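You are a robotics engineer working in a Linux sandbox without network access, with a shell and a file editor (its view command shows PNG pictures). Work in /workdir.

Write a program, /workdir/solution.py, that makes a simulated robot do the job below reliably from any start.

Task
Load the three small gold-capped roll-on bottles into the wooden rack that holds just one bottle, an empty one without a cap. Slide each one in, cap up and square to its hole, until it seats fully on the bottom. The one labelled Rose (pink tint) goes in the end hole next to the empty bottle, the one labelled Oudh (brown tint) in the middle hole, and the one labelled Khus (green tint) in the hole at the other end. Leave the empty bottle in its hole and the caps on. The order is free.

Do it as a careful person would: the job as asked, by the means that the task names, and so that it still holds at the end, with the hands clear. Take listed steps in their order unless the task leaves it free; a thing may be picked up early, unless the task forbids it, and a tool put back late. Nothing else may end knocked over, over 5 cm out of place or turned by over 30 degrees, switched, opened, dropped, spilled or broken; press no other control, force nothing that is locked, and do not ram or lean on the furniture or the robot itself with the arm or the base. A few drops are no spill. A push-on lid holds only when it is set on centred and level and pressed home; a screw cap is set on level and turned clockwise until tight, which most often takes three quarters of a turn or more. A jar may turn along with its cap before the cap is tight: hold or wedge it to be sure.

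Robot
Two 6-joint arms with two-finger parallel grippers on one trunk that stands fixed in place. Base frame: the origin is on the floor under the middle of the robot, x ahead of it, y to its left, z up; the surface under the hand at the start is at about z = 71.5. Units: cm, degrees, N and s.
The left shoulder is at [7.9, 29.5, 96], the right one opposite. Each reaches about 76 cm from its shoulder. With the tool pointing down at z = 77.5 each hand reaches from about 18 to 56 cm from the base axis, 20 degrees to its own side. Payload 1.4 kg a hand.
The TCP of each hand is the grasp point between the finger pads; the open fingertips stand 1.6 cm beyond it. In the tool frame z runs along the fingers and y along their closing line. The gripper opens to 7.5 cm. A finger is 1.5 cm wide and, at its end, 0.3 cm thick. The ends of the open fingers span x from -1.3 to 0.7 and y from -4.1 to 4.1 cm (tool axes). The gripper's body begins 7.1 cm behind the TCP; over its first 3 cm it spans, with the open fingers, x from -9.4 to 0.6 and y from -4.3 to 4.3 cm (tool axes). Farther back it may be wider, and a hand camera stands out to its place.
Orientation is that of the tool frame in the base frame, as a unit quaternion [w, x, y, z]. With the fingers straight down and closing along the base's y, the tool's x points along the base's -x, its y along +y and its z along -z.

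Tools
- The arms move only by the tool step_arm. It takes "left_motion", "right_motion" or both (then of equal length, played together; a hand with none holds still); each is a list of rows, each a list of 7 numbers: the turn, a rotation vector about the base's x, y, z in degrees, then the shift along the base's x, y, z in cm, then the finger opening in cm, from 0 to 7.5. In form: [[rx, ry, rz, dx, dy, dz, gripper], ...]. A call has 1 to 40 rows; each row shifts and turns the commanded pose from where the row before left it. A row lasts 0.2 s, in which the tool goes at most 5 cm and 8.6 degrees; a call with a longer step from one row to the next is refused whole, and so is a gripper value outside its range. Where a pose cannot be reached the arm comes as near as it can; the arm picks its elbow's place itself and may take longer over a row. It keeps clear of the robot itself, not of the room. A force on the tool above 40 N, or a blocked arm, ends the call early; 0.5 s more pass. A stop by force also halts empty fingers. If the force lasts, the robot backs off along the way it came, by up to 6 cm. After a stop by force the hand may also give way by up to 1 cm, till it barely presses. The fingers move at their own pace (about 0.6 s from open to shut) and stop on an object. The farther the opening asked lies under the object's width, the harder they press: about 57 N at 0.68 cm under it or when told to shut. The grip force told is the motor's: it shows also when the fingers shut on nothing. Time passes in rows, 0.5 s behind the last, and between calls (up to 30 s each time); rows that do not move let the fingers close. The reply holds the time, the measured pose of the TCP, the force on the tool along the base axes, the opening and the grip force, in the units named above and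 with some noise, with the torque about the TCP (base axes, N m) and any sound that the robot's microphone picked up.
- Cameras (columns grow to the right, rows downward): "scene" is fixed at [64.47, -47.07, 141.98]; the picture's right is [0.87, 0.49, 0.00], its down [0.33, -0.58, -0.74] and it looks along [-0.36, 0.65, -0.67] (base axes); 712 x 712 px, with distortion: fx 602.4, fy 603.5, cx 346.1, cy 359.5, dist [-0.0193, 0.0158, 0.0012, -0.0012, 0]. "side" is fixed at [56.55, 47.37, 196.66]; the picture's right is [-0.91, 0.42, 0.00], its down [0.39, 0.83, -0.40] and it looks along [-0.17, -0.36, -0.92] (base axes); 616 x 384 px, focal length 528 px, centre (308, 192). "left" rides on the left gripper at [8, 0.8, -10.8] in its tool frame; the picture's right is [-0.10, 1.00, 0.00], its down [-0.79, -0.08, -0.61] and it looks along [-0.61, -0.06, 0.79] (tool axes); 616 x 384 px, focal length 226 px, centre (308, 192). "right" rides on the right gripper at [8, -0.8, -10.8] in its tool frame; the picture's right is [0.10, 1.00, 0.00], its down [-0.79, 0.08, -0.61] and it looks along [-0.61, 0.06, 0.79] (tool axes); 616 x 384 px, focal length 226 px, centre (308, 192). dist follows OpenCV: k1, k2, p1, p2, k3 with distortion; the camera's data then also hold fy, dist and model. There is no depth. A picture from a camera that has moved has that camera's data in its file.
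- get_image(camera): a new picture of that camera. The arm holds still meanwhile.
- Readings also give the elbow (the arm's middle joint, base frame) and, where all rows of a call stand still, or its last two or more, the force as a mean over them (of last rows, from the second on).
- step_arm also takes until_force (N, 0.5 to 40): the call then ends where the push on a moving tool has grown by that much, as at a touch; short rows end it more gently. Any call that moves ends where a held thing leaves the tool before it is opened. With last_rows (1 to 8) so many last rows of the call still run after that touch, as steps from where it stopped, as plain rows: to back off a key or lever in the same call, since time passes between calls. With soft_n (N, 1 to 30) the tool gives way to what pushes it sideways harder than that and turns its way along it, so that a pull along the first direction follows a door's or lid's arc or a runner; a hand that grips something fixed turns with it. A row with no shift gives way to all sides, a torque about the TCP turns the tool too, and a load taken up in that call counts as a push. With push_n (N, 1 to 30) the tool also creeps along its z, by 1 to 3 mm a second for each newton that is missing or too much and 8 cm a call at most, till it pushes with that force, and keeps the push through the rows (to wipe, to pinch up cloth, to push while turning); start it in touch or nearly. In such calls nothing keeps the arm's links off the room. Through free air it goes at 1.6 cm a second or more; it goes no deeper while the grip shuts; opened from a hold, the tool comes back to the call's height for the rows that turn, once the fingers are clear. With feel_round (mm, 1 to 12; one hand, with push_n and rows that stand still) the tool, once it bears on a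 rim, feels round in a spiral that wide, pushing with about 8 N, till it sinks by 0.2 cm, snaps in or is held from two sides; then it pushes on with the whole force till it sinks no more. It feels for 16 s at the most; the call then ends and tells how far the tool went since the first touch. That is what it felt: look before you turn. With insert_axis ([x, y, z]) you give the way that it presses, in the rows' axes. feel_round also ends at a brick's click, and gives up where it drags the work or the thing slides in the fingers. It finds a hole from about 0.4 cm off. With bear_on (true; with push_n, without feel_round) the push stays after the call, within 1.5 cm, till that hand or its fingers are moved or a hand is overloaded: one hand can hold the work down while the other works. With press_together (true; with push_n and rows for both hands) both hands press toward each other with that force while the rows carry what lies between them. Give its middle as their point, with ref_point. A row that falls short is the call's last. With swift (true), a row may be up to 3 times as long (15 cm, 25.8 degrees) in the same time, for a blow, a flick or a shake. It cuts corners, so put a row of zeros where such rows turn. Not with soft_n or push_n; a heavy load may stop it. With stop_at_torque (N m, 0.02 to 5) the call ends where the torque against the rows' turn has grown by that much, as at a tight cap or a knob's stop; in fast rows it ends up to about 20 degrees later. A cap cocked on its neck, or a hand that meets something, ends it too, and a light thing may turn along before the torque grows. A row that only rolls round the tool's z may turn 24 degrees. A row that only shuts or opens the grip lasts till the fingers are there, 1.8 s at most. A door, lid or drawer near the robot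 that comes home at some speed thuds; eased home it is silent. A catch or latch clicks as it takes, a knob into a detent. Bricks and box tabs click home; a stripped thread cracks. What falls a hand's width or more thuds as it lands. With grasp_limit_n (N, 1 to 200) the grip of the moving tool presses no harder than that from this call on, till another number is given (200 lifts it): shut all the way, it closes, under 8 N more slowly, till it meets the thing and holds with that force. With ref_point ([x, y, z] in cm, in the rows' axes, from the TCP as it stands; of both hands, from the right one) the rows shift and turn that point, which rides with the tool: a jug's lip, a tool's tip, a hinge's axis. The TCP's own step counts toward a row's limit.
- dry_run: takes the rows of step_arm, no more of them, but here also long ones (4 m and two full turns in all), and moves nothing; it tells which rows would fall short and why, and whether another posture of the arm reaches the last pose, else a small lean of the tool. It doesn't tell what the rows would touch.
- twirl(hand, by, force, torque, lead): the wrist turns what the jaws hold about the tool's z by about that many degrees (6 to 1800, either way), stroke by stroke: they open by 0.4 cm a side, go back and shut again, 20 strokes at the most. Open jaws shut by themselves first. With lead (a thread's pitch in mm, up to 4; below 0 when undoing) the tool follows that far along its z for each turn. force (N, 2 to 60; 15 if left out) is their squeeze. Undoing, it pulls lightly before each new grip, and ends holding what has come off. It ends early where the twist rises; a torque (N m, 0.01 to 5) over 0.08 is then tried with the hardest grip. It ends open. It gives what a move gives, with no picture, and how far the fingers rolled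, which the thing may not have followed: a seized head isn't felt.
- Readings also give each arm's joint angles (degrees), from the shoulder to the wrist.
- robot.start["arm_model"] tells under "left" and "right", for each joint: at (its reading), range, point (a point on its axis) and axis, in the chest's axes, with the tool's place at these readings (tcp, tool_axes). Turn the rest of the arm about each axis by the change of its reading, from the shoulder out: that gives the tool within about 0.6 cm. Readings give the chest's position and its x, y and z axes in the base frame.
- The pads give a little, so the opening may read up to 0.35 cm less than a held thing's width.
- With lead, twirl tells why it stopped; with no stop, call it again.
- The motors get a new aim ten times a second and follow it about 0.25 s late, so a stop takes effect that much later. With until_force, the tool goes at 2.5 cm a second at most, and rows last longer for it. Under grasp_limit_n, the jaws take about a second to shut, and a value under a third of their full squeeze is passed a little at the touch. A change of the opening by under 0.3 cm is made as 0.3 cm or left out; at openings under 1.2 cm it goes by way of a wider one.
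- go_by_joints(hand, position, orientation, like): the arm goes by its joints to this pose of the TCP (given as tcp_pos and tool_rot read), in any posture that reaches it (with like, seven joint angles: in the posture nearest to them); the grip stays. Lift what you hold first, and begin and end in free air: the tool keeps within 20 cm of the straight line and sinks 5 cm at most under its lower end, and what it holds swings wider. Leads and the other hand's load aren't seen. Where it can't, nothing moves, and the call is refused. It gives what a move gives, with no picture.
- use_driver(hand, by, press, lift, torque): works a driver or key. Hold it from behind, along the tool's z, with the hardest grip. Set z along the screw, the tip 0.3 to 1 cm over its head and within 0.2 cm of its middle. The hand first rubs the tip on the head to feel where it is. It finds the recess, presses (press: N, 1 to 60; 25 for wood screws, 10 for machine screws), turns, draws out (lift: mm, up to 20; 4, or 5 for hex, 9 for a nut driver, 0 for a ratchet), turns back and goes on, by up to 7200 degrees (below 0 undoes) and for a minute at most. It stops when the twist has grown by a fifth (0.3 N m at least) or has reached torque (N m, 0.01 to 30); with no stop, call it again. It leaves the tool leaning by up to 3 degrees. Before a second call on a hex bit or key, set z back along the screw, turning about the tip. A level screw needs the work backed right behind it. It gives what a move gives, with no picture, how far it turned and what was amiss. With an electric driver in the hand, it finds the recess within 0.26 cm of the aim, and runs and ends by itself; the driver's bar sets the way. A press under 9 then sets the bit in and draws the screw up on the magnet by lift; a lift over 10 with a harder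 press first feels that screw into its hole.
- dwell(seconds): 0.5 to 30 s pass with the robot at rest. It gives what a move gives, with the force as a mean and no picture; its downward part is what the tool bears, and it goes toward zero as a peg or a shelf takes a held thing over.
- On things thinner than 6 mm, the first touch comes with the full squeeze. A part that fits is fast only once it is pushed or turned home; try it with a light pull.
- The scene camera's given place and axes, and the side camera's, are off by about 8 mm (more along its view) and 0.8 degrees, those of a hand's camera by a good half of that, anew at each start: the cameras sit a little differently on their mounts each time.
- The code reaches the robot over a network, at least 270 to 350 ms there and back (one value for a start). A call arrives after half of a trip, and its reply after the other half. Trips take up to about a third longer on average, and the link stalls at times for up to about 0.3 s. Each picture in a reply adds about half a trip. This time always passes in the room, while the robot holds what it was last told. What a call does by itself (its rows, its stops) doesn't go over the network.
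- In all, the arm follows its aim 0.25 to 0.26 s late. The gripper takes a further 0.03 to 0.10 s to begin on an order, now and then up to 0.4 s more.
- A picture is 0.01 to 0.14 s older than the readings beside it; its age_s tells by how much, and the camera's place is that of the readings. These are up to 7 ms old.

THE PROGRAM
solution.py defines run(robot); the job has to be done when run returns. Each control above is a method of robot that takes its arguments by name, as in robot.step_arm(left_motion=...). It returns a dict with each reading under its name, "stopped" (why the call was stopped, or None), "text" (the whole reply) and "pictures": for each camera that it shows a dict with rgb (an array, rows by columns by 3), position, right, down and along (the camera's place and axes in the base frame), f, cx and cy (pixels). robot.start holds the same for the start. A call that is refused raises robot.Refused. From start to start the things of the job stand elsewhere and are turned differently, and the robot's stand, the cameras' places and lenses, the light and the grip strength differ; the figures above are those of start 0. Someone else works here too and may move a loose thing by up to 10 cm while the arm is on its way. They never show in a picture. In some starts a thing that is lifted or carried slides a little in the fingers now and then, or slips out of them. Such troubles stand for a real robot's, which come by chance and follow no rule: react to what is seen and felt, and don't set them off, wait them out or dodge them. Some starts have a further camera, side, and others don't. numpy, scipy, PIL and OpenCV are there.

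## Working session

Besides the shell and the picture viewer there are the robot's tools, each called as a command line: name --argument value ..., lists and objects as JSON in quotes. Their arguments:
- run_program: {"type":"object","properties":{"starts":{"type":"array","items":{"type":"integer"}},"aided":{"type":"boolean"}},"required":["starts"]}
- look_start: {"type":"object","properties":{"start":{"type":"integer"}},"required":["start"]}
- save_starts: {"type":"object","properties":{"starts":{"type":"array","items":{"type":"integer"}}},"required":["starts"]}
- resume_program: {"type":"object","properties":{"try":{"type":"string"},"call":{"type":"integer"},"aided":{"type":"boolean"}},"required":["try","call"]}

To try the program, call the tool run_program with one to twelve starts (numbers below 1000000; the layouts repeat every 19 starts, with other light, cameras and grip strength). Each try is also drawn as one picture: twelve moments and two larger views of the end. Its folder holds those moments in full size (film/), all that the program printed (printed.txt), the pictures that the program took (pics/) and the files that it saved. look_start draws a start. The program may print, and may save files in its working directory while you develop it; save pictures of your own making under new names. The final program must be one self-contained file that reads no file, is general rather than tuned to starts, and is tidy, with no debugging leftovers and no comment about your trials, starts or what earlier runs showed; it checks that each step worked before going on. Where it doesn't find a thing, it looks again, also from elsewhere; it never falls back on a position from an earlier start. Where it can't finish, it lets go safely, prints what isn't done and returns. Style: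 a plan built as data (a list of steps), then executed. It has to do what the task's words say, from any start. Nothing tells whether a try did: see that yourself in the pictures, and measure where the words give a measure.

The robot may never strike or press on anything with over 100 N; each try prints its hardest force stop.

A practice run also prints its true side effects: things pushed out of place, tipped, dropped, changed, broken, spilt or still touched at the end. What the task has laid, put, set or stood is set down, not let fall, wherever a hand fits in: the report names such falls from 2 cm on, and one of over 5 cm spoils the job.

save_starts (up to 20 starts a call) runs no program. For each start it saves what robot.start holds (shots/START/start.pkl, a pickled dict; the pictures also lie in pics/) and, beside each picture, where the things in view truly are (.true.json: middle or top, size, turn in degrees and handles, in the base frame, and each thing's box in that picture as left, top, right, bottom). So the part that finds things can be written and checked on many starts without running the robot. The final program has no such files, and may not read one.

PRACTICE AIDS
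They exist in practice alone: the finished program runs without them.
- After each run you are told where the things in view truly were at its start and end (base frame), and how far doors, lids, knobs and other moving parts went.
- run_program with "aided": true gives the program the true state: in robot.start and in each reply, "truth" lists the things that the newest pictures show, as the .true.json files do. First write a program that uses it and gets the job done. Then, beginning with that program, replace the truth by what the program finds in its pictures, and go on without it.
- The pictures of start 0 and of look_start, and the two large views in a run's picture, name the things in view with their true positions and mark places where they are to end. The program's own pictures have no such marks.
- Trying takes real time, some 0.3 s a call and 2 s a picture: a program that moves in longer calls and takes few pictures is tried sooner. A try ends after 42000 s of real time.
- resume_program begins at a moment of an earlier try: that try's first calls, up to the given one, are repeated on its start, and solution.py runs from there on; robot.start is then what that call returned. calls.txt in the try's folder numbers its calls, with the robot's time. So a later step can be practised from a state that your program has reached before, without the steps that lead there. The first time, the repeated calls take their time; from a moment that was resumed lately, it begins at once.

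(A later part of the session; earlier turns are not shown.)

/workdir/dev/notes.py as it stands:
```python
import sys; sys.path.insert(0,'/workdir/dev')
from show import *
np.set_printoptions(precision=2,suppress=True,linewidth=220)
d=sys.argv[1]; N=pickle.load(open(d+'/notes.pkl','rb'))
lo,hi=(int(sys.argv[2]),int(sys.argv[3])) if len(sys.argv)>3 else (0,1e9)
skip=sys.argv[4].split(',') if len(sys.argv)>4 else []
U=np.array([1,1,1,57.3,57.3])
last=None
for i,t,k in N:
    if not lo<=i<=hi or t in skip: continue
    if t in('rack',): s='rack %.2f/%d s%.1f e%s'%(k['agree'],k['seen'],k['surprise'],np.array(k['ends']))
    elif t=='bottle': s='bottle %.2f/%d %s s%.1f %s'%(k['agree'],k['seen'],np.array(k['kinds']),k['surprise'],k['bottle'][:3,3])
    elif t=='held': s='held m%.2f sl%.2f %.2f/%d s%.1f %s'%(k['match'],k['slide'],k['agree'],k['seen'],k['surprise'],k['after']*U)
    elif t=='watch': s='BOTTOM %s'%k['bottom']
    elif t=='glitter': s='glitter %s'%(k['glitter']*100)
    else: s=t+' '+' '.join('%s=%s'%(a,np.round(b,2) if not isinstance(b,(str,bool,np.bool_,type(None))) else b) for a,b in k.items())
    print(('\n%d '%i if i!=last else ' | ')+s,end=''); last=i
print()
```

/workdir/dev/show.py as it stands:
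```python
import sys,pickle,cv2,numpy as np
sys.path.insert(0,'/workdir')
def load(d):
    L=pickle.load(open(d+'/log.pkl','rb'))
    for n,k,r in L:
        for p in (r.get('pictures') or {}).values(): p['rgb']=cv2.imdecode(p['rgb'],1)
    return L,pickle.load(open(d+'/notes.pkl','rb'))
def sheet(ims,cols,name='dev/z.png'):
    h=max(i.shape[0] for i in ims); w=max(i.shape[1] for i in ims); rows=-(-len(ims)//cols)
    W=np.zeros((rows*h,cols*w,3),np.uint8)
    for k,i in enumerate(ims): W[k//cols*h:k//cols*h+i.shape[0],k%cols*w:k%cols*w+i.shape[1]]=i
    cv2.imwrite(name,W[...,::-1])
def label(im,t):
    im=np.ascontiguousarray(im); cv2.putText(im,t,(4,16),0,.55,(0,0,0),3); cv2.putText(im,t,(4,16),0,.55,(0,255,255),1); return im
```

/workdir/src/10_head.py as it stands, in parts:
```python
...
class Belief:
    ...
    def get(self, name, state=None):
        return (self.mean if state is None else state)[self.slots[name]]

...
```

```bash
cd /workdir && head -c 29000 src/40_job.py
```

```text
# ---------------------------------------------------------------- what the cameras know

class Sight:
    """The places of the rack and of the bottle at hand, measured with a hand's camera."""

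    RACK_ENDS = [(side * RACK_OUTLINE.outward[:, 0] > 0.5) & (side * RACK_OUTLINE.points[:, 0] > RACK_HALF[0] - 0.1)
                 & (abs(RACK_OUTLINE.points[:, 1]) > HOLE_HALF + 0.2) for side in (-1, 1)]
    WIDE = (10, 8, 6, 4, 3, 2, 2)
    SKIN_STEP = 0.05
    SKIN = np.arange(LABEL_FOOT - 0.3, CAP_TOP + 0.15, SKIN_STEP)

    def __init__(self):
        self.belief, self.lying, self.skin = Belief(), False, None
        self.belief.reset("table", [TABLE_Z], 0.3)
        for name, size in (("rack", 3), ("resting", 4), ("held", 5)):
            self.belief.reset(name, np.zeros(size), 1)

    def table(self, state=None):
        return self.belief.get("table", state)[0]

    def rack(self, state=None):
        x, y, yaw = self.belief.get("rack", state)
        return pose(turn(yaw * UP), [x, y, self.table(state) + RACK_HEIGHT])

    def mouth(self, hole, state=None):
        return apply(self.rack(state), hole_place(hole))

    def resting(self, state=None):
        x, y, z, yaw = self.belief.get("resting", state)
        return bottle_pose([x, y, self.table(state) + z], direction(yaw) if self.lying else UP)

    def held(self, state=None):
        """The held bottle's pose in the tool frame."""
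        *grip, tilt, lean = self.belief.get("held", state)
        return hold_pose(tilt, grip, lean)

    def expect_rack(self, rack):
        self.belief.reset("rack", [*rack[:2, 3], heading_of(rack[:3, 0])], [2, 2, 4 * DEG])

    def expect_bottle(self, bottle, sigma, sigma_height=0.02):
        self.lying = bottle[2, 2] < 0.5
        self.belief.reset("resting", [*bottle[:2, 3], bottle[2, 3] - TABLE_Z, heading_of(bottle[:3, 2])],
                          [sigma, sigma, sigma_height, 0.15])

    def see_fingers(self, arm):
        fit = fit_outline(arm.look(masked=False), self.belief, lambda state: inv(arm.mount(state)), FINGER_OUTLINE,
                          reaches=(14,) + self.WIDE, noise=1.5)
        return self.take(fit, agreement(fit) > 0.7)

    def take(self, fit, good):
        if good:
            self.belief.adopt(fit)
        return good

    def track_rack(self, arm, view):
        """Measure the rack where it is expected."""
        fit = fit_outline(view, self.belief, lambda state: inv(arm.eye(state)) @ self.rack(state), RACK_OUTLINE)
        ends = [agreement(fit, end) for end in self.RACK_ENDS if (fit.seen & end).sum() > 3]
        note("rack", agree=agreement(fit), seen=fit.seen.sum(), surprise=fit.surprise, ends=ends)
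        return self.take(fit, fit.seen.sum() > 70 and agreement(fit) > 0.7 and fit.surprise < 6
                         and min(ends, default=0) > 0.3)

    def search_rack(self, arm, view, reach):
        """Find the rack within a distance of where it was, also trying it a hole to either side."""
        def place(state):
            return inv(arm.eye(state)) @ self.rack(state)

        belief, was, fits = self.belief.copy(), self.rack(), []
        belief.loosen("rack", [reach, reach, 0.3])
        (_, found), = search_racks(view, was[:2, 3] - reach, was[:2, 3] + reach, 1, 1)
        if found[:3, 0] @ was[:3, 0] < 0:
            found = found @ pose(turn(np.pi * UP), np.zeros(3))
        for holes in (0, -1, 1):
            seen_as = inv(view.pose) @ shifted(found, holes * HOLE_PITCH * found[:3, 0])
            start, _ = belief.given(lambda state: twist_between(seen_as, place(state)), [0.1, 0.1, 0.02, 0.1, 0.1, 0.2])
            fits.append(fit_outline(view, belief, place, RACK_OUTLINE, start, self.WIDE))
        fit = max(fits, key=lambda fit: 2 * fit.agree.sum() - fit.seen.sum())
        note("search rack", agree=[agreement(f) for f in fits], seen=[f.seen.sum() for f in fits], surprise=fit.surprise)
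        return self.take(fit, fit.seen.sum() > 90 and agreement(fit) > 0.65)

    def track_bottle(self, arm, view, sunk=0.0):
        """Measure the resting bottle where it is expected."""
        fit = fit_outline(view, self.belief, lambda state: inv(arm.eye(state)) @ self.resting(state),
                          partial(bottle_outline, sunk=sunk), noise=0.7)
        note("bottle", kinds=[agreement(fit, fit.outline.kind == k) for k in range(1, 6)], agree=agreement(fit), seen=fit.seen.sum(), surprise=fit.surprise, eye=arm.eye(fit.mean), bottle=self.resting(fit.mean), rack=self.rack(fit.mean), width=arm.width, mount=arm.mount())
        return self.take(fit, fit.seen.sum() > 20 and agreement(fit) > 0.55 and fit.surprise < 6)

    def search_bottle(self, arm, view, near, reach, axes):
        """The bottles within a distance of a place, each one becoming the resting bottle in its turn."""
        for score, guess in search_bottles(view, near[:2] - reach, near[:2] + reach, axes, 4):
            note("guess", score=score, at=guess[:3, 3], axis=guess[:3, 2])
            if score > 0.2:
                self.expect_bottle(guess, 0.6)
                if self.track_bottle(arm, view):
                    yield self.resting()

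    def grasped(self, arm, view):
        """The resting bottle is now the held one: centred between the pads, otherwise as it rests."""
        def in_tool(state=None):
            bottle = inv(arm.tool(state)) @ self.resting(state)
            tilt = np.arctan2(-bottle[0, 2], -bottle[2, 2])
            x, _, z = -bottle[:3, 3] @ hold_pose(tilt)[:3, :3]
            return np.array([x, z, tilt])

        self.belief.loosen("resting", [0.12, 0.12, 0, 0.05])
        self.track_bottle(arm, view)
        self.skin = skin_of(view, view.pose @ inv(arm.eye()) @ self.resting(), self.SKIN)
        x, z, tilt = in_tool()
        self.belief.reset("held", [x, 0, z, tilt, 0], [1, 0.05, 1, 0.2, 0.6 * DEG])
        self.belief.adopt(self.belief.given(lambda state: self.belief.get("held", state)[[0, 2, 3]] - in_tool(state),
                                            [0.04, 0.04, 0.4 * DEG]))

    def match_skin(self, arm, view, sunk):
        """How well the bottle's look at the grasp is found again, and after what slide and swing."""
        *grip, tilt, lean = self.belief.get("held")
        shown = self.SKIN > sunk + 0.6
        heights = np.arange(self.SKIN[shown][0] - 2.5, self.SKIN[-1] + 1.5, self.SKIN_STEP)
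        options = []
        for swing in np.array([0, -3, 3, -6, 6, -10, 10, -15, 15]) * DEG:
            strip = skin_of(view, view.pose @ inv(arm.mount()) @ hold_pose(tilt + swing, grip, lean), heights)
            match = cv2.matchTemplate(strip, self.skin[shown], cv2.TM_CCOEFF_NORMED)[:, 0]
            options.append((match.max() - 0.5 * abs(swing), self.SKIN[shown][0] - heights[match.argmax()], swing))
        return max(options)

    def track_held(self, arm, view, sunk):
        """Measure the bottle in the fingers, where it may have slid or swung.  Tells whether it is there."""
        match, slide, swing = self.match_skin(arm, view, sunk)
        if match < 0.5:
            note("skin lost", match=match)
            return False
        self.belief.loosen("held", [0.01, 0.01, 0.025, 0.1 * DEG, 0.1 * DEG])
        if abs(slide) > 0.15 or swing:
            note("slid", match=match, slide=slide, swing=swing / DEG)
            self.belief.mean[self.belief.slots["held"]] += [0, 0, slide, swing, 0]
            self.belief.loosen("held", [0.08, 0.02, 0.15, 0.5 * DEG + abs(swing) / 3, 0.2 * DEG])
        fit = fit_outline(view, self.belief, lambda state: inv(arm.mount(state)) @ self.held(state),
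                          partial(bottle_outline, sunk=sunk + max(slide, 0) * (sunk > 0)), reaches=(2, 2, 2), noise=0.7)
        note("held", match=match, slide=slide, agree=agreement(fit), seen=fit.seen.sum(), surprise=fit.surprise, before=self.belief.get("held"), after=self.belief.get("held", fit.mean), mount=arm.mount(fit.mean), width=arm.width, sunk=sunk)
        self.take(fit, agreement(fit) > 0.4)
        return True


def hold_pose(tilt, grip=(0, 0, GRIP_HEIGHT), lean=0.0):
    """A bottle in the tool frame, gripped at a point of its own frame and upright when the tool has that tilt."""
    rotation = turn([0, tilt - np.pi, 0]) @ turn([lean, 0, 0])
    return pose(rotation, -rotation @ grip)


# ---------------------------------------------------------------- the job

Grasp = namedtuple("Grasp", "arm tilt heading")


class Job:
    """The steps of the job.  Each one checks its result and raises Trouble if that is amiss."""

    SQUEEZE = 30
    APPROACH_OPENING, RELEASE_OPENING = 4.6, 3.0
    DEPTH = RACK_HEIGHT - RACK_FLOOR
    FINE = (0.05, 0.25, 1.2 * DEG)
    PROBES = (-0.12, -0.2, -0.1, -0.35, 0.1, -0.5, 0.3, -0.1)   # aims short of a hole: pressed on a rim, the hand yields outward

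    def __init__(self, robot):
        self.robot, self.sight = robot, Sight()
        self.arms = [Arm(robot, hand, self.sight.belief) for hand in HANDS]
        self.arm = None             # the arm that is not parked
        self.holes = {}             # name -> its hole; the empty bottle's is under None
        self.loose = {}             # name -> pose on the table
        self.holding = self.taken_from = None
        self.loaded = []

    # ------------------------------------------------------------ getting about

    def park_both(self):
        for arm in self.arms:
            arm.park()

    def use(self, arm):
        """Bring an arm into play, or none, and park the other."""
        if self.arm not in (None, arm):
            self.arm.park()
        self.arm = arm

    @staticmethod
    def backed_off(arm, goal, target, angle):
        """A tool pose, shifted to and fro until the target shows at an angle from the middle of the picture."""
        eye = goal @ arm.camera
        ahead = unit(goal[:3, :3] @ [-1, 0, 1] * [1, 1, 0])
        distance = (eye[2, 3] - target[2]) * np.tan(np.arccos(-eye[2, 2]) - angle)
        return shifted(goal, ((target - eye[:3, 3]) @ ahead - distance) * ahead)

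    def viewpoint(self, arm, target, tilt, swing=0.0, height=TRAVEL_Z - 1.5):
        """A reachable pose, tilted at least so far, from which the target shows beyond the fingers."""
        for tilt in np.arange(tilt, 64, 4) * DEG:
            above = pose(tool_turn(arm.bearing(target) + swing, tilt), np.r_[target[:2], height])
            goal = self.backed_off(arm, above, target, 22.5 * DEG)
            if arm.reaches(goal):
                return goal
        return None

    def guesses(self, search, least):
        """Places worth a close look: from the scene camera, then from the hands at several lookouts."""
        def good(view):
            return [place for score, place in search(view) if score > least]

        self.use(None)
        yield from good(View(self.robot.get_image(camera="scene")["pictures"]["scene"]))
        for (swing, tilt), arm in product(((-35, 15), (-10, 35), (-60, 35), (25, 25)), self.arms):
            heading = swing * DEG * HANDS[arm.hand]
            self.use(arm)
            arm.travel(pose(tool_turn(heading, tilt * DEG), np.r_[(arm.shoulder + 32 * direction(heading))[:2], TABLE_Z + 24]))
            yield from good(arm.look())

    # ------------------------------------------------------------ finding things

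    def calibrate(self, arm):
        """Look at the rack from several sides, which measures both it and the arm.  Returns the views."""
        self.use(arm)
        arm.opening, views = OPEN, []
        for tilt, swing, height in ((10, 0, 20), (20, 25, 16), (20, -25, 16), (36, 0, 14)):
            goal = self.viewpoint(arm, self.sight.rack()[:3, 3], tilt, swing * DEG, TABLE_Z + height)
            if goal is not None:
                arm.travel(goal)
                self.sight.see_fingers(arm)
                view = arm.look()
                if (views and self.sight.track_rack(arm, view)) or self.sight.search_rack(arm, view, 13 if views else 8):
                    view.pose = arm.eye()
                    views.append((view, self.sight.rack()))
        arm.calibrated = len(views) > 1
        return views

    def find_rack(self):
        """Find the rack with just one bottle, in a hole next to an end, and deal out the holes."""
        scene = View(self.robot.start["pictures"]["scene"])
        bottles = [place[:3, 3] for _, place in search_bottles(scene, *WORKSPACE, [UP], 3)]
        for guess in self.guesses(lambda view: search_racks(view, *WORKSPACE, 3, 12), 0.5):
            arm = min(self.arms, key=lambda arm: norm(np.array(bottles + [guess[:3, 3]]) - arm.shoulder, axis=1).max())
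            self.sight.expect_rack(guess)
            views = self.calibrate(arm)
            if arm.calibrated:
                glitter = np.ma.median(np.ma.masked_invalid([neck_glitter(*view) for view in views]), axis=0).filled(0)
                *_, second, empty = np.argsort(glitter)
                note("glitter", all=[neck_glitter(*view) for view in views], glitter=glitter)
                if empty in (1, HOLES - 2) and glitter[empty] > 1.3 * glitter[second]:
                    rose = 0 if empty == 1 else HOLES - 1
                    self.holes = {None: empty, "Rose": rose, "Oudh": HOLES // 2, "Khus": HOLES - 1 - rose}
                    return
        raise Trouble("found no rack that holds just one bottle")

    def in_rack(self, bottle):
        return (abs(apply(inv(self.sight.rack()), bottle[:3, 3])[:2]) < RACK_HALF).all()

    def ready(self, arm):
        self.use(arm)
        if not arm.calibrated:
            self.calibrate(arm)
        if not arm.calibrated:
            raise Trouble(f"the {arm.hand} hand does not see the rack")

    def notice(self, view, near, reach, axes):
        """Name each loose bottle that a view shows within a distance of a place, and note where it is."""
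        for bottle in self.sight.search_bottle(self.arm, view, near, reach, axes):
            view.pose = self.arm.eye()
            name = name_of(view, bottle)
            if not self.in_rack(bottle) and name not in self.loaded:
                self.loose[name] = bottle
                yield name

    def find_bottles(self, names, axes):
        """Look closely at each likely place until the named bottles are found."""
        for guess in self.guesses(lambda view: search_bottles(view, *WORKSPACE, axes, 6), 0.25):
            middle = apply(guess, 4 * UP)
            arm = next((arm for arm in sorted(self.arms, key=lambda arm: not arm.calibrated)
                        if self.viewpoint(arm, middle, 24) is not None), None)
            if arm is None or self.in_rack(guess) or any(norm((guess - other)[:3, 3]) < 1.6 for other in self.loose.values()):
                continue
            self.ready(arm)
            arm.travel(self.viewpoint(arm, middle, 24))
            next(self.notice(arm.look(), middle, 7, axes), None)
            if set(names) <= set(self.loose):
                return
        raise Trouble("found no bottle of " + " or ".join(set(names) - set(self.loose)))

    # ------------------------------------------------------------ choosing a grasp

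    def obstacles(self, name):
        """All else in the way, as upright cylinders (x, y, radius, top)."""
        holes = [self.sight.mouth(hole) for hole in range(HOLES)]
        result = [(x, y, RACK_HALF[1] + 0.5, z) for x, y, z in holes]
        for other in [None] + self.loaded:
            x, y, z = holes[self.holes[other]]
            result.append((x, y, RADIUS, z - self.DEPTH + (CAP_TOP if other else CAP_TOP - 1.1)))
        for other, bottle in self.loose.items():
            if other != name:
                result += [(x, y, RADIUS, z + RADIUS) for x, y, z in apply(bottle, np.outer((1, 4, 7), UP))]
        return np.array(result)

    def room_for(self, arm, goal, opening, obstacles):
        """Whether the arm reaches a pose from above, with fingers and camera clear of the obstacles."""
        balls = np.array([[*arm.camera[:3, 3], 3.0], [4, 0, -10, 2.6]]
                         + [[x, side * (opening / 2 + y), z, radius] for side in (-1, 1)
                            for x, y, z, radius in ((0, 0.2, 1, 0.7), (-0.6, 0.4, -1, 0.9), (-2, 0.9, -4, 2))])
        centres, radii = apply(goal, balls[:, :3])[:, None], balls[:, 3:]
        beside = norm(centres[..., :2] - obstacles[:, :2], axis=-1) - obstacles[:, 2]
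        above = centres[..., 2] - obstacles[:, 3]
        return (np.hypot(np.maximum(beside, 0), np.maximum(above, 0)) > radii).all() and arm.reaches(goal)

    def heading_at_hole(self, name, arm, held, heading):
        """The handiest heading for seating a bottle that was taken at a heading, with its cost."""
        floor, obstacles = self.sight.mouth(self.holes[name]) - self.DEPTH * UP, self.obstacles(name)
        across = heading_of(self.sight.rack()[:3, 1])
        options = sorted((0.6 * abs(change) + 0.3 * abs(wrap(heading + change - arm.bearing(floor)))
                          + 0.15 * abs(wrap(heading + change - across, np.pi)), heading + change)
                         for change in np.arange(-90, 91, 15) * DEG)
        for cost, heading in options:
            if self.room_for(arm, pose(turn(heading * UP), floor) @ inv(held), self.RELEASE_OPENING, obstacles):
                return heading, cost
        return None, np.inf

    def choose_grasp(self, name):
        """The handiest arm, tilt and heading with which a bottle can be both taken and seated."""
        bottle, obstacles, best = self.loose[name], self.obstacles(name), (np.inf, None)
        options = [(tilt - 30 * DEG + 0.3 * abs(swing) + (0 if arm.calibrated else 35 * DEG),
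                    Grasp(arm, tilt, arm.bearing(bottle[:3, 3]) + swing))
                   for arm, tilt, swing in product(self.arms, np.arange(30, 63, 4) * DEG, np.arange(-60, 61, 10) * DEG)]
        for cost, grasp in sorted(options, key=lambda option: option[0]):
            if cost > best[0]:
                break
            if self.room_for(grasp.arm, grasp_pose(bottle, grasp), self.APPROACH_OPENING, obstacles):
                cost += self.heading_at_hole(name, grasp.arm, hold_pose(grasp.tilt), grasp.heading)[1]
                if cost < best[0]:
                    best = cost, grasp
        if best[1] is None:
            raise Trouble("it is out of reach")
        return best[1]

    # ------------------------------------------------------------ picking up

    def spot(self, name):
        """Measure a loose bottle from here, wherever near its last place it is.  Returns how far it was off."""
        arm, sight, was = self.arm, self.sight, self.loose[name]
        view = arm.look()
        if sight.track_rack(arm, view):
            view.pose = arm.eye()
        sight.belief.loosen("resting", [0.02, 0.02, 0, 0])
        if sight.track_bottle(arm, view):
            self.loose[name] = sight.resting()
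        elif not any(name in self.notice(view, was[:3, 3], reach, [UP]) for reach in (3, 14)):
            del self.loose[name]
            raise Trouble("it is not where it was")
        return norm((self.loose[name] - was)[:3, 3])

    def pick(self, name):
        if self.holding == name:
            return
        if name not in self.loose:
            self.find_bottles([name], [UP])
        grasp = self.choose_grasp(name)
        arm, sight = grasp.arm, self.sight
        print(f"{name}: {arm.hand} hand, tilt {grasp.tilt / DEG:.0f}, heading {grasp.heading / DEG:.0f}")
        self.ready(arm)
        sight.expect_bottle(self.loose[name], 0.4)

        def goal(shift=np.zeros(3)):
            return shifted(grasp_pose(sight.resting(), grasp), shift)

        def look_again(tolerance):
            if self.spot(name) > tolerance:
                raise Trouble("it has been moved")

        arm.opening = self.APPROACH_OPENING
        arm.travel(goal(6.5 * UP - 3 * direction(grasp.heading)))
        look_again(2.0)
        arm.move(goal(3.4 * UP), pace=1.2)
        look_again(1.0)
        arm.move(goal(0.2 * UP), pace=0.7)
        for _ in range(6):
            look_again(1.0)
            miss = apply(inv(arm.tool()), goal()[:3, 3])
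            note("pick miss", miss=miss)
            if abs(miss[1]) < 0.12 and norm(miss) < 0.35:
                break
            arm.nudge(goal(), np.zeros(3), (0.08, 0.2, 1.5 * DEG))
        else:
            if norm(miss) > 0.6:
                raise Trouble("the fingers do not get round its cap")
        arm.grip(0, grasp_limit_n=self.SQUEEZE)
        if abs(arm.width - 2 * CAP_RADIUS) > 0.4:
            arm.grip(self.APPROACH_OPENING)
            raise Trouble("the fingers missed its cap")
        sight.grasped(arm, arm.look())
        self.holding, self.taken_from = name, pose(turn(grasp.heading * UP), self.loose.pop(name)[:3, 3])
        arm.move(shifted(arm.tool(), 2 * UP), pace=0.8)
        self.check_hold(arm.look())

    def check_hold(self, view, sunk=0.0):
        if self.arm.width < RADIUS:
            raise Trouble("it has slipped out")
        if not self.sight.track_held(self.arm, view, sunk):
            raise Trouble("it does not show in the fingers")

    # ------------------------------------------------------------ seating

    def bottom(self, hole, state=None):
        """Where the held bottle's bottom is, from the middle of a hole's mouth."""
        return (self.arm.tool(state) @ self.sight.held(state))[:3, 3] - self.sight.mouth(hole, state)

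    def watch(self, hole):
        """Measure both the rack and the held bottle, and return bottom(hole)."""
        arm, sight, was = self.arm, self.sight, self.sight.mouth(hole)
        view = arm.look()
        self.check_hold(view, max(0, -self.bottom(hole)[2]))
        if not (sight.track_rack(arm, view) or sight.search_rack(arm, view, 13)):
            raise Trouble("the rack does not show")
        note("watch", bottom=self.bottom(hole), eye=arm.eye(), rack=sight.rack(), bottle=arm.tool() @ sight.held(), lead=arm.aim - arm.joints)
        if norm(sight.mouth(hole) - was) > 2:
            raise Trouble("the rack has been moved")
        return self.bottom(hole)

    def insert(self, name):
        arm, sight, hole = self.arm, self.sight, self.holes[name]
        heading, _ = self.heading_at_hole(name, arm, sight.held(), heading_of(self.taken_from[:3, 0]))
        if heading is None:
            raise Trouble("its hole is out of reach")

        outward = direction(arm.bearing(sight.mouth(hole)))

        def goal(height, off=0.0):
            return pose(turn(heading * UP), sight.mouth(hole) + height * UP + off * outward) @ inv(sight.held())

        def step_to(height, off=0.0, free=True):
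            arm.nudge(goal(height, off), sight.held()[:3, 3], self.FINE, free)
            if not free:
                sight.belief.loosen("rack", [0.1, 0.1, 0.5 * DEG])
            return self.watch(hole)

        arm.travel(self.backed_off(arm, goal(7.0), sight.mouth(hole), 28 * DEG))
        self.watch(hole)
        arm.move(goal(6.5))
        for off in self.PROBES:
            arm.move(goal(1.8, off), pace=1.0)
            self.watch(hole)
            step_to(1.1, off)
            for _ in range(6):
                bottom = step_to(0.5, off)
                if norm((bottom - off * outward)[:2]) < 0.13 and bottom[2] < 0.85:
                    break
            if step_to(-0.9, off, free=False)[2] < -0.5 or step_to(-0.9, off, free=False)[2] < -0.5:
                break
            note("on the rim")
        else:
            raise Trouble("it does not go into its hole")
        height = step_to(-self.DEPTH, free=False)[2]
        for _ in range(5):
            before, height = height, step_to(height - 0.7, free=False)[2]
            if before - height < 0.15 and height < 0.4 - self.DEPTH:
                return
        raise Trouble("it does not reach the bottom")

    def release(self, name):
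        """Let go of the seated bottle, and see that it stands on the floor of its hole."""
        arm, sight = self.arm, self.sight
        arm.relax()
        arm.grip(self.RELEASE_OPENING)
        self.holding = None
        arm.move(shifted(arm.tool(), 4 * UP), pace=0.8)
        if not self.seated(name, arm.look()):
            raise Trouble("it does not stand in its hole")
        self.loaded.append(name)

    def seated(self, name, view):
        arm, sight = self.arm, self.sight
        if not (sight.track_rack(arm, view) or sight.search_rack(arm, view, 13)):
            return False
        x, y, _ = sight.mouth(self.holes[name])
        sight.expect_bottle(bottle_pose([x, y, TABLE_Z + RACK_FLOOR], UP), 0.15, 0.4)
        found = sight.track_bottle(arm, view, self.DEPTH)
        note("seated", found=found, at=sight.resting()[:3, 3] - sight.mouth(self.holes[name]))
        return found and sight.resting()[2, 3] < sight.table() + RACK_FLOOR + 0.5

    def recover(self):
        """Get the hand up and clear after trouble."""
        arm = self.arm
        if self.holding and arm.width < RADIUS:
            self.holding = None
        if arm is not None:
            if not self.holding:
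                arm.opening = max(arm.opening, self.RELEASE_OPENING)
            arm.move(raised(arm.tool()), pace=1.2)
            arm.start_afresh()


def grasp_pose(bottle, grasp):
    return pose(turn(grasp.heading * UP), bottle[:3, 3]) @ inv(hold_pose(grasp.tilt))


# ---------------------------------------------------------------- the plan

Step = namedtuple("Step", "aim actions tries")


def carry_out(job, step):
    for _ in range(step.tries):
        try:
            for action in step.actions:
                action()
            return True
        except Trouble as trouble:
            print(f"{step.aim}: {trouble}")
            note("trouble", text=str(trouble))
            job.recover()
    return False


def run(robot):
    job = Job(robot)
    survey = [Step("clear the view", [job.park_both], 2),
              Step("find the rack", [job.find_rack], 2),
              Step("find the bottles", [partial(job.find_bottles, TINTS, [UP])], 2)]
    if not all(carry_out(job, step) for step in survey):
        print("Not done: no bottle is loaded.")
        return
    order = sorted(job.loose, key=lambda name: norm(job.loose[name][:3, 3] - job.sight.rack()[:3, 3]))
    plan = [Step(f"load {name}", [partial(action, name) for action in (job.pick, job.insert, job.release)], 4)
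            for name in order]
    plan.append(Step("clear the hands", [partial(job.use, None)], 2))
    undone = [step.aim for step in plan if not carry_out(job, step)]
    print("Not done: " + ", ".join(undone) if undone else "Done.")
```

```bash
cd /workdir && python3 dev/notes.py runs/008_start9 15 125 | cut -c1-260 | head -120; cat dev/build.sh dev/hook.py; ls runs
```

```text
15 rack 0.98/220 s2.1 e[1. 1.] | glitter [ 1.91  1.41  1.45 10.03  1.82]
19 guess score=1.07 at=[65.   5.  71.5] axis=[0. 0. 1.] | bottle 0.90/63 [1.   0.9  1.   1.   0.71] s3.3 [64.74  5.12 71.46] | tint tint=[-0.17 -0.12] at=[64.74  5.12 71.46]
21 guess score=0.91 at=[56.5  0.  71.5] axis=[0. 0. 1.] | bottle 0.81/63 [1.   0.76 1.   1.   0.5 ] s3.4 [56.47  0.08 71.45] | tint tint=[-0.08 -0.5 ] at=[56.47  0.08 71.45]
23 guess score=1.05 at=[50.5 -9.5 71.5] axis=[0. 0. 1.] | bottle 0.81/63 [1.   0.9  1.   1.   0.29] s3.3 [50.38 -9.46 71.45] | tint tint=[ 0.26 -0.37] at=[50.38 -9.46 71.45]
25 rack 0.96/220 s2.0 e[1. 1.] | bottle 0.79/63 [0.86 0.9  1.   1.   0.29] s3.1 [50.28 -9.37 71.39]
27 rack 0.94/201 s2.4 e[1.] | bottle 0.87/63 [0.71 0.95 1.   1.   0.64] s3.1 [50.23 -9.43 71.4 ]
29 rack 0.95/195 s2.4 e[1.] | bottle 0.95/56 [1.   1.   1.   0.   0.79] s2.8 [50.2  -9.45 71.4 ] | pick miss miss=[ 0.38 -0.02  0.38]
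31 rack 0.95/195 s2.1 e[1.] | bottle 0.91/56 [0.86 0.95 1.   0.   0.79] s2.7 [50.2  -9.45 71.4 ] | pick miss miss=[0.24 0.02 0.11]
33 bottle 0.72/39 [0.   1.   1.   0.   0.57] s2.8 [50.17 -9.46 71.4 ]
35 held m0.99 sl-0.00 0.76/38 s2.5 [ 0.09  0.01  6.51 38.19  0.04]
37 held m0.92 sl-0.00 0.76/38 s2.7 [ 0.09 -0.    6.5  38.26  0.03] | rack 0.94/220 s2.5 e[0.67 1.  ] | BOTTOM [-3.65  4.9   6.65]
40 held m0.96 sl-0.00 0.82/38 s2.7 [ 0.12 -0.01  6.49 38.19  0.02] | rack 0.94/198 s1.7 e[1.] | BOTTOM [-0.23 -0.09  1.68]
42 held m0.96 sl-0.00 0.76/38 s2.7 [ 0.13 -0.    6.48 38.21  0.  ] | rack 0.92/209 s3.2 e[1. 1.] | BOTTOM [-0.08  0.19  1.  ]
44 held m0.96 sl-0.00 0.84/38 s2.7 [ 0.14 -0.01  6.47 38.22 -0.03] | rack 0.94/202 s2.5 e[1.] | BOTTOM [ 0.09 -0.15  1.02]
46 held m0.96 sl-0.00 0.82/38 s2.8 [ 0.14 -0.01  6.47 38.21  0.05] | rack 0.92/218 s2.3 e[1. 1.] | BOTTOM [-0.18  0.29 -0.01]
48 held m0.95 sl-0.00 0.79/38 s2.8 [ 0.15 -0.01  6.46 38.23  0.02] | rack 0.92/211 s4.0 e[1. 1.] | BOTTOM [-0.13  0.13  0.74]
50 held m0.95 sl-0.00 0.76/38 s2.7 [ 0.16 -0.    6.46 38.2   0.01] | rack 0.90/209 s1.9 e[1.] | BOTTOM [ 0.08 -0.35  0.17]
52 held m0.96 sl-0.00 0.84/38 s2.5 [ 0.17 -0.    6.46 38.18  0.01] | rack 0.89/207 s3.4 e[1.] | BOTTOM [ 0.19 -0.46  0.05] | on the rim 
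54 held m0.94 sl-0.00 0.84/38 s2.9 [ 0.16 -0.01  6.46 38.23  0.04] | rack 0.94/161 s2.3 e[1.] | BOTTOM [ 0.08 -0.61  3.16]
56 held m0.95 sl-0.00 0.79/38 s2.7 [ 0.17 -0.01  6.46 38.24  0.05] | rack 0.93/220 s2.0 e[1. 1.] | BOTTOM [-0.25  0.84  0.49]
58 held m0.96 sl-0.00 0.84/38 s2.6 [ 0.18 -0.01  6.45 38.24  0.05] | rack 0.93/215 s1.7 e[1. 1.] | BOTTOM [-0.    0.28  0.26]
60 held m0.96 sl-0.00 0.84/38 s2.5 [ 0.18 -0.01  6.45 38.22  0.08] | rack 0.93/216 s1.8 e[1. 1.] | BOTTOM [-0.09  0.25 -0.76]
62 held m0.96 sl0.00 0.85/27 s2.2 [ 0.19 -0.    6.45 38.19  0.06] | rack 0.90/216 s3.1 e[1. 1.] | BOTTOM [-0.11  0.31 -2.19]
64 held m0.96 sl0.00 0.85/27 s2.3 [ 0.2  -0.    6.44 38.16  0.02] | rack 0.91/211 s2.7 e[1.] | BOTTOM [-0.02 -0.13 -2.22]
68 rack 0.89/179 s2.8 e[1.] | bottle 0.94/50 [0.86 0.95 1.   1.   0.88] s2.3 [ 33.24 -26.71  72.43] | seated found=True at=[-0.01 -0.22 -2.2 ]
70 rack 0.94/113 s1.8 e[1.] | bottle 0.22/63 [0.   0.19 0.29 0.71 0.07] s3.0 [56.5   0.31 71.48] | guess score=0.96 at=[55.47 -0.42 71.5 ] axis=[0. 0. 1.] | bottle 0.95/63 [1.   0.9  1.   1.   0.93] s3.3 [55.1  -0.1  71.53] | tint tint=[-0.2  -0.77] at=[55.1  
72 rack 0.93/84 s1.6 e[1.] | bottle 0.83/63 [1.   0.81 1.   1.   0.5 ] s3.3 [55.1  -0.13 71.54]
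74 rack 0.93/74 s1.7 e[1.] | bottle 0.81/63 [0.43 1.   1.   1.   0.43] s3.4 [55.11 -0.12 71.54] | pick miss miss=[-0.25  0.1   0.15]
76 bottle 0.86/37 [0.8  1.   1.   0.   0.67] s2.4 [55.11 -0.09 71.54]
78 slid match=0.91 slide=1.75 swing=0.0 | held m0.91 sl1.75 0.84/51 s2.8 [-0.3   0.01  8.15 33.78 -0.19]
80 held m0.88 sl-0.00 0.76/51 s3.1 [-0.3   0.01  8.15 33.8  -0.23] | rack 0.91/220 s2.0 e[1. 1.] | BOTTOM [-3.98  3.58  7.01]
83 held m0.89 sl-0.00 0.82/51 s3.0 [-0.29  0.    8.14 33.77 -0.28] | rack 0.88/220 s2.5 e[0.83 1.  ] | BOTTOM [-0.74  0.02  1.82]
85 held m0.88 sl-0.00 0.86/51 s2.9 [-0.28  0.    8.13 33.74 -0.27] | rack 0.88/220 s2.1 e[0.83 1.  ] | BOTTOM [0.07 0.39 0.91]
87 held m0.88 sl-0.00 0.86/51 s2.7 [-0.29  0.    8.14 33.75 -0.28] | rack 0.88/220 s2.0 e[0.83 1.  ] | BOTTOM [-0.1   0.65  0.24]
89 held m0.88 sl-0.00 0.88/51 s2.5 [-0.29  0.    8.15 33.76 -0.29] | rack 0.87/220 s1.7 e[0.83 1.  ] | BOTTOM [0.06 0.38 0.1 ]
91 held m0.88 sl-0.00 0.84/51 s2.8 [-0.29  0.    8.14 33.74 -0.28] | rack 0.89/220 s2.1 e[0.83 1.  ] | BOTTOM [0.27 0.02 0.74]
93 held m0.88 sl-0.00 0.86/51 s2.9 [-0.28  0.    8.13 33.74 -0.28] | rack 0.88/220 s1.7 e[0.83 1.  ] | BOTTOM [0.07 0.13 0.57]
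95 held m0.88 sl-0.00 0.82/51 s3.0 [-0.29  0.    8.14 33.74 -0.29] | rack 0.89/220 s1.7 e[0.83 1.  ] | BOTTOM [-0.07  0.32  0.41]
97 held m0.88 sl-0.00 0.82/51 s2.9 [-0.29  0.    8.13 33.73 -0.3 ] | rack 0.89/220 s2.0 e[0.83 1.  ] | BOTTOM [-0.01 -0.1   0.83]
99 held m0.88 sl-0.00 0.84/51 s2.8 [-0.29  0.    8.14 33.73 -0.31] | rack 0.89/220 s2.5 e[0.83 1.  ] | BOTTOM [ 0.13 -0.33  0.08]
101 held m0.88 sl-0.00 0.86/51 s2.8 [-0.28 -0.    8.14 33.77 -0.3 ] | rack 0.91/220 s1.8 e[0.83 1.  ] | BOTTOM [ 0.23 -0.42  0.08] | on the rim 
103 held m0.88 sl-0.00 0.82/51 s2.9 [-0.29 -0.    8.14 33.81 -0.31] | rack 0.87/220 s2.0 e[0.67 1.  ] | BOTTOM [-0.34  0.05  1.71]
105 held m0.88 sl-0.00 0.84/51 s2.9 [-0.29 -0.    8.14 33.8  -0.31] | rack 0.87/220 s2.4 e[0.67 1.  ] | BOTTOM [-0.15  0.45  1.07]
107 held m0.88 sl-0.00 0.84/51 s2.7 [-0.28 -0.    8.14 33.79 -0.3 ] | rack 0.88/220 s1.9 e[0.67 1.  ] | BOTTOM [0.02 0.19 0.62]
109 held m0.88 sl-0.00 0.86/51 s2.8 [-0.29  0.    8.15 33.8  -0.35] | rack 0.87/220 s1.5 e[0.67 1.  ] | BOTTOM [-0.04  0.23  0.24]
111 held m0.87 sl-0.00 0.84/44 s2.8 [-0.29  0.    8.14 33.75 -0.41] | rack 0.87/220 s1.7 e[0.83 1.  ] | BOTTOM [-0.11  0.3  -1.03]
113 held m0.86 sl0.00 0.90/40 s2.2 [-0.29 -0.    8.14 33.73 -0.4 ] | rack 0.90/220 s1.8 e[0.83 1.  ] | BOTTOM [-0.12  0.17 -2.19]
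115 held m0.85 sl0.00 0.82/40 s2.6 [-0.28 -0.    8.14 33.69 -0.37] | rack 0.90/220 s2.1 e[0.83 1.  ] | BOTTOM [ 0.05 -0.14 -2.21]
119 rack 0.84/220 s2.7 e[0.67 1.  ] | bottle 0.88/50 [1.  0.9 1.  1.  0.5] s2.6 [ 38.42 -21.47  72.5 ] | seated found=True at=[ 0.06 -0.1  -2.16]
121 rack 0.75/4 s1.3 e[] | bottle 0.86/63 [1.   0.95 1.   1.   0.43] s3.2 [64.8   5.21 71.52]
123 rack 0.00/0 s0.0 e[] | bottle 0.48/63 [0.   0.33 0.57 0.57 0.79] s4.5 [64.97  5.25 71.52] | guess score=1.0 at=[65.8   4.71 71.5 ] axis=[0. 0. 1.] | bottle 0.84/63 [1.   1.   1.   1.   0.29] s2.9 [65.43  4.94 71.57] | tint tint=[-0.18 -0.02] at=[65.43  4.9
125 rack 0.00/0 s0.0 e[] | bottle 0.84/56 [0.43 1.   1.   0.   0.64] s3.6 [65.49  4.99 71.57] | pick miss miss=[0.4 0.3 0.2]
#!/bin/sh
cd /workdir && cat src/*.py $1 dev/hook.py > solution.py && python3 -m pyflakes solution.py 2>/dev/null; python3 -c "import ast;ast.parse(open('/workdir/solution.py').read())"


# ---- development hook: logs every call
import pickle as _pickle, traceback as _tb
class _Proxy:
    def __init__(s, robot):
        s._r = robot; s.start = robot.start; s.Refused = robot.Refused; s.log = [('start', {}, robot.start)]
    def __getattr__(s, name):
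        def call(**k):
            r = getattr(s._r, name)(**k); s.log.append((name, k, r))
            if name == 'step_arm' and (r['stopped'] or 'sound' in r['text'] or 'heard' in r['text']):
                print('   ## call', len(s.log) - 1, 'stopped:', r['stopped'], [l for l in r['text'].split('\n') if not l.startswith(('left', 'right', 'chest'))])
            return r
        return call
_run = run
def run(robot):
    global PROXY
    np.set_printoptions(precision=2, suppress=True, linewidth=200)
    PROXY = p = _Proxy(robot)
    try:
        _run(p)
    finally:
        for n, k, r in p.log:
            for pic in (r.get('pictures') or {}).values():
                pic['rgb'] = cv2.imencode('.png', pic['rgb'])[1]
        _pickle.dump(p.log, open('log.pkl', 'wb'))
        _pickle.dump(NOTES, open('notes.pkl', 'wb'))
NOTES = []
def note(tag, **k):
    NOTES.append((len(PROXY.log) - 1, tag, k))
002_start0
003_start0
004_start0
004_start1
004_start12
004_start7
005_start0
005_start12
006_start0
007_start1
007_start12
007_start17
007_start2
007_start7
008_start17
008_start3
008_start4
008_start5
008_start6
008_start7
008_start8
008_start9
009_start4
```

```bash
cd /workdir && cat > dev/truth.py <<'EOF'
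import pickle,sys,numpy as np
log=pickle.load(open(sys.argv[1]+'/log.pkl','rb'))
last={}
for i,(n,k,r) in enumerate(log):
    t=r.get('truth')
    if not t: continue
    if i==0 and len(sys.argv)>2: print(t)
    seen={}
    items = t if isinstance(t,list) else t
    for o in items:
        nm=o['name']; seen[nm]=seen.get(nm,0)+1; key=(nm,seen[nm])
        p=o.get('middle',o.get('top'))
        if p is None: continue
        if 'bottle' in nm or 'rack' in nm:
            s=tuple(np.round(p,1))
            if s not in last.setdefault(nm,set()):
                last[nm].add(s); print(i,nm,s)
EOF
python3 dev/truth.py runs/008_start9 x 2>&1 | cut -c1-1500 | head -30
```

```text
[{'name': 'labelled roll-on bottle', 'centre': [65.8, 4.9, 74.8], 'size': [1.8, 1.8, 6.6], 'yaw': -135.0, 'tilt': 0, 'foot_top_z': [71.5, 78.1]}, {'name': 'first sales rack hole', 'top': [44.7, -16.1, 72.3], 'size': [2.2, 2.2], 'yaw': -135.0}, {'name': 'labelled roll-on bottle', 'centre': [56.6, 0.0, 74.8], 'size': [1.8, 1.8, 6.6], 'yaw': -135.0, 'tilt': 0, 'foot_top_z': [71.5, 78.1]}, {'name': 'third sales rack hole', 'top': [39.6, -21.2, 72.3], 'size': [2.2, 2.2], 'yaw': -135.0}, {'name': 'labelled roll-on bottle', 'centre': [51.6, -9.2, 74.8], 'size': [1.8, 1.8, 6.6], 'yaw': -135.0, 'tilt': 0, 'foot_top_z': [71.5, 78.1]}, {'name': 'fifth sales rack hole', 'top': [34.5, -26.3, 72.3], 'size': [2.2, 2.2], 'yaw': -135.0}, {'name': 'roll-on bottle', 'centre': [42.1, -18.7, 75.6], 'size': [1.8, 1.8, 6.6], 'yaw': -135.0, 'tilt': 0, 'foot_top_z': [72.3, 78.9]}, {'name': 'sales rack', 'centre': [39.6, -21.2, 73.0], 'size': [19.2, 5.2, 3.1], 'yaw': -135.0, 'tilt': 0, 'foot_top_z': [71.5, 74.6]}, {'name': 'gold cap', 'centre': [51.6, -9.2, 78.1], 'size': [1.8, 1.8, 2.2], 'yaw': -135.0, 'tilt': 0, 'foot_top_z':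 [77.0, 79.3]}, {'name': 'gold cap', 'centre': [56.6, 0.0, 78.1], 'size': [1.8, 1.8, 2.2], 'yaw': -135.0, 'tilt': 0, 'foot_top_z': [77.0, 79.3]}, {'name': 'felt pen', 'centre': [58.4, -28.5, 71.9], 'size': [0.9, 0.8, 7.8], 'yaw': -37.0, 'tilt': 90, 'foot_top_z': [71.4, 72.5]}]
0 first sales rack hole (np.float64(44.7), np.float64(-16.1), np.float64(72.3))
0 third sales rack hole (np.float64(39.6), np.float64(-21.2), np.float64(72.3))
0 fifth sales rack hole (np.float64(34.5), np.float64(-26.3), np.float64(72.3))
61 third sales rack hole (np.float64(39.5), np.float64(-21.1), np.float64(72.3))
61 fifth sales rack hole (np.float64(34.3), np.float64(-26.1), np.float64(72.3))
100 first sales rack hole (np.float64(44.7), np.float64(-16.2), np.float64(72.3))
101 third sales rack hole (np.float64(39.6), np.float64(-21.3), np.float64(72.3))
114 fifth sales rack hole (np.float64(34.5), np.float64(-26.4), np.float64(72.3))
157 first sales rack hole (np.float64(44.8), np.float64(-16.3), np.float64(72.3))
157 third sales rack hole (np.float64(39.7), np.float64(-21.3), np.float64(72.3))
159 first sales rack hole (np.float64(44.9), np.float64(-16.3), np.float64(72.3))
159 third sales rack hole (np.float64(39.7), np.float64(-21.4), np.float64(72.3))
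159 fifth sales rack hole (np.float64(34.6), np.float64(-26.4), np.float64(72.3))
161 first sales rack hole (np.float64(44.9), np.float64(-16.4), np.float64(72.3))
```

```bash
cd /workdir && cat > dev/a30.py <<'EOF'
import pickle,sys,numpy as np
np.set_printoptions(precision=2,suppress=True,linewidth=220)
log=pickle.load(open(sys.argv[1]+'/log.pkl','rb'))
for i in range(int(sys.argv[2]),int(sys.argv[3])):
    n,k,r=log[i]
    if n=='step_arm':
        print(i,n,len(k.get('left_motion',[])),'t',r['t'],'tcp',np.array(r['left_tcp_pos']),'j',np.array(r['left_joint angles']), 'F',np.array(r['left_contact_force']), {c:np.array(p['position']) for c,p in (r.get('pictures') or {}).items()})
    elif n=='get_image':
        print(i,n,[x for x in r.keys() if x not in('pictures',)],{c:(np.array(p['position']),p.get('age_s')) for c,p in r['pictures'].items()})
EOF
python3 dev/a30.py runs/008_start9 16 26;  python3 dev/a30.py runs/008_start9 68 72; python3 dev/a30.py runs/008_start9 119 126
```

```text
16 step_arm 29 t 34.4 tcp [24.63 48.4  99.13] j [-40.5   2.2   0.   99.3  73.9  90.7 -22.7] F [-2.9 -5.  -2.9] {}
17 get_image ['stopped', 'text', 'taken', 'truth'] {'scene': (array([ 46.48, -84.3 , 169.64]), 0.047)}
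18 step_arm 26 t 41.3 tcp [62.38  5.42 88.16] j [23.5 54.9  0.  54.  29.1 90.3  1.5] F [-5.8  2.8  1.5] {}
19 get_image ['stopped', 'text', 'taken', 'truth'] {'left': (array([50.45, 11.12, 90.78]), 0.038)}
20 step_arm 7 t 44.1 tcp [55.67 -0.52 87.82] j [31.5 61.3  0.  37.5 51.7 90.1  1.4] F [ 8.7 -5.1  1.4] {}
21 get_image ['stopped', 'text', 'taken', 'truth'] {'left': (array([45.47,  6.4 , 93.17]), 0.027)}
22 step_arm 7 t 46.9 tcp [50.01 -8.21 87.17] j [41.  55.6  0.  50.9 40.8 90.6  1.6] F [-8.5  7.4 -1.8] {}
23 get_image ['stopped', 'text', 'taken', 'truth'] {'left': (array([40.66,  0.29, 91.94]), 0.043)}
24 step_arm 8 t 50.9 tcp [49.52 -8.53 86.58] j [40.1 45.3  0.  75.9 15.5 83.1 -7.8] F [-5.2  6.3  2.1] {}
25 get_image ['stopped', 'text', 'taken', 'truth'] {'left': (array([41.58,  2.15, 88.82]), 0.039)}
68 get_image ['stopped', 'text', 'taken', 'truth'] {'left': (array([ 25.51, -18.38,  87.2 ]), 0.026)}
69 step_arm 20 t 113.6 tcp [55.52  0.5  86.55] j [29.6 46.8  0.  71.3 22.2 83.9 -7.4] F [-0.5 -0.4  2.1] {}
70 get_image ['stopped', 'text', 'taken', 'truth'] {'left': (array([45.81,  9.31, 89.62]), 0.025)}
71 step_arm 5 t 116.1 tcp [55.97 -1.36 83.03] j [31.  53.   0.  68.1 19.5 84.5 -6.2] F [-1.3  2.   1.8] {}
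119 get_image ['stopped', 'text', 'taken', 'truth'] {'left': (array([ 28.98, -14.89,  89.9 ]), 0.051)}
120 step_arm 21 t 181.6 tcp [63.79  5.86 86.84] j [ 19.8  55.1   0.   59.3  19.7  74.9 -15.8] F [ 0.1 -1.2  1.5] {}
121 get_image ['stopped', 'text', 'taken', 'truth'] {'left': (array([54.22, 15.21, 88.16]), 0.033)}
122 step_arm 5 t 184.1 tcp [65.98  4.14 83.36] j [ 20.6  66.4   0.   45.5  22.4  75.4 -15.3] F [-8.7  3.2 -0.5] {}
123 get_image ['stopped', 'text', 'taken', 'truth'] {'left': (array([56.43, 13.54, 84.75]), 0.036)}
124 step_arm 6 t 186.8 tcp [66.71  3.91 80.33] j [ 20.7  71.5   0.   42.3  20.3  76.  -15.1] F [-8.3  3.   1.2] {}
125 get_image ['stopped', 'text', 'taken', 'truth'] {'left': (array([57.07, 13.22, 81.71]), 0.052)}
```

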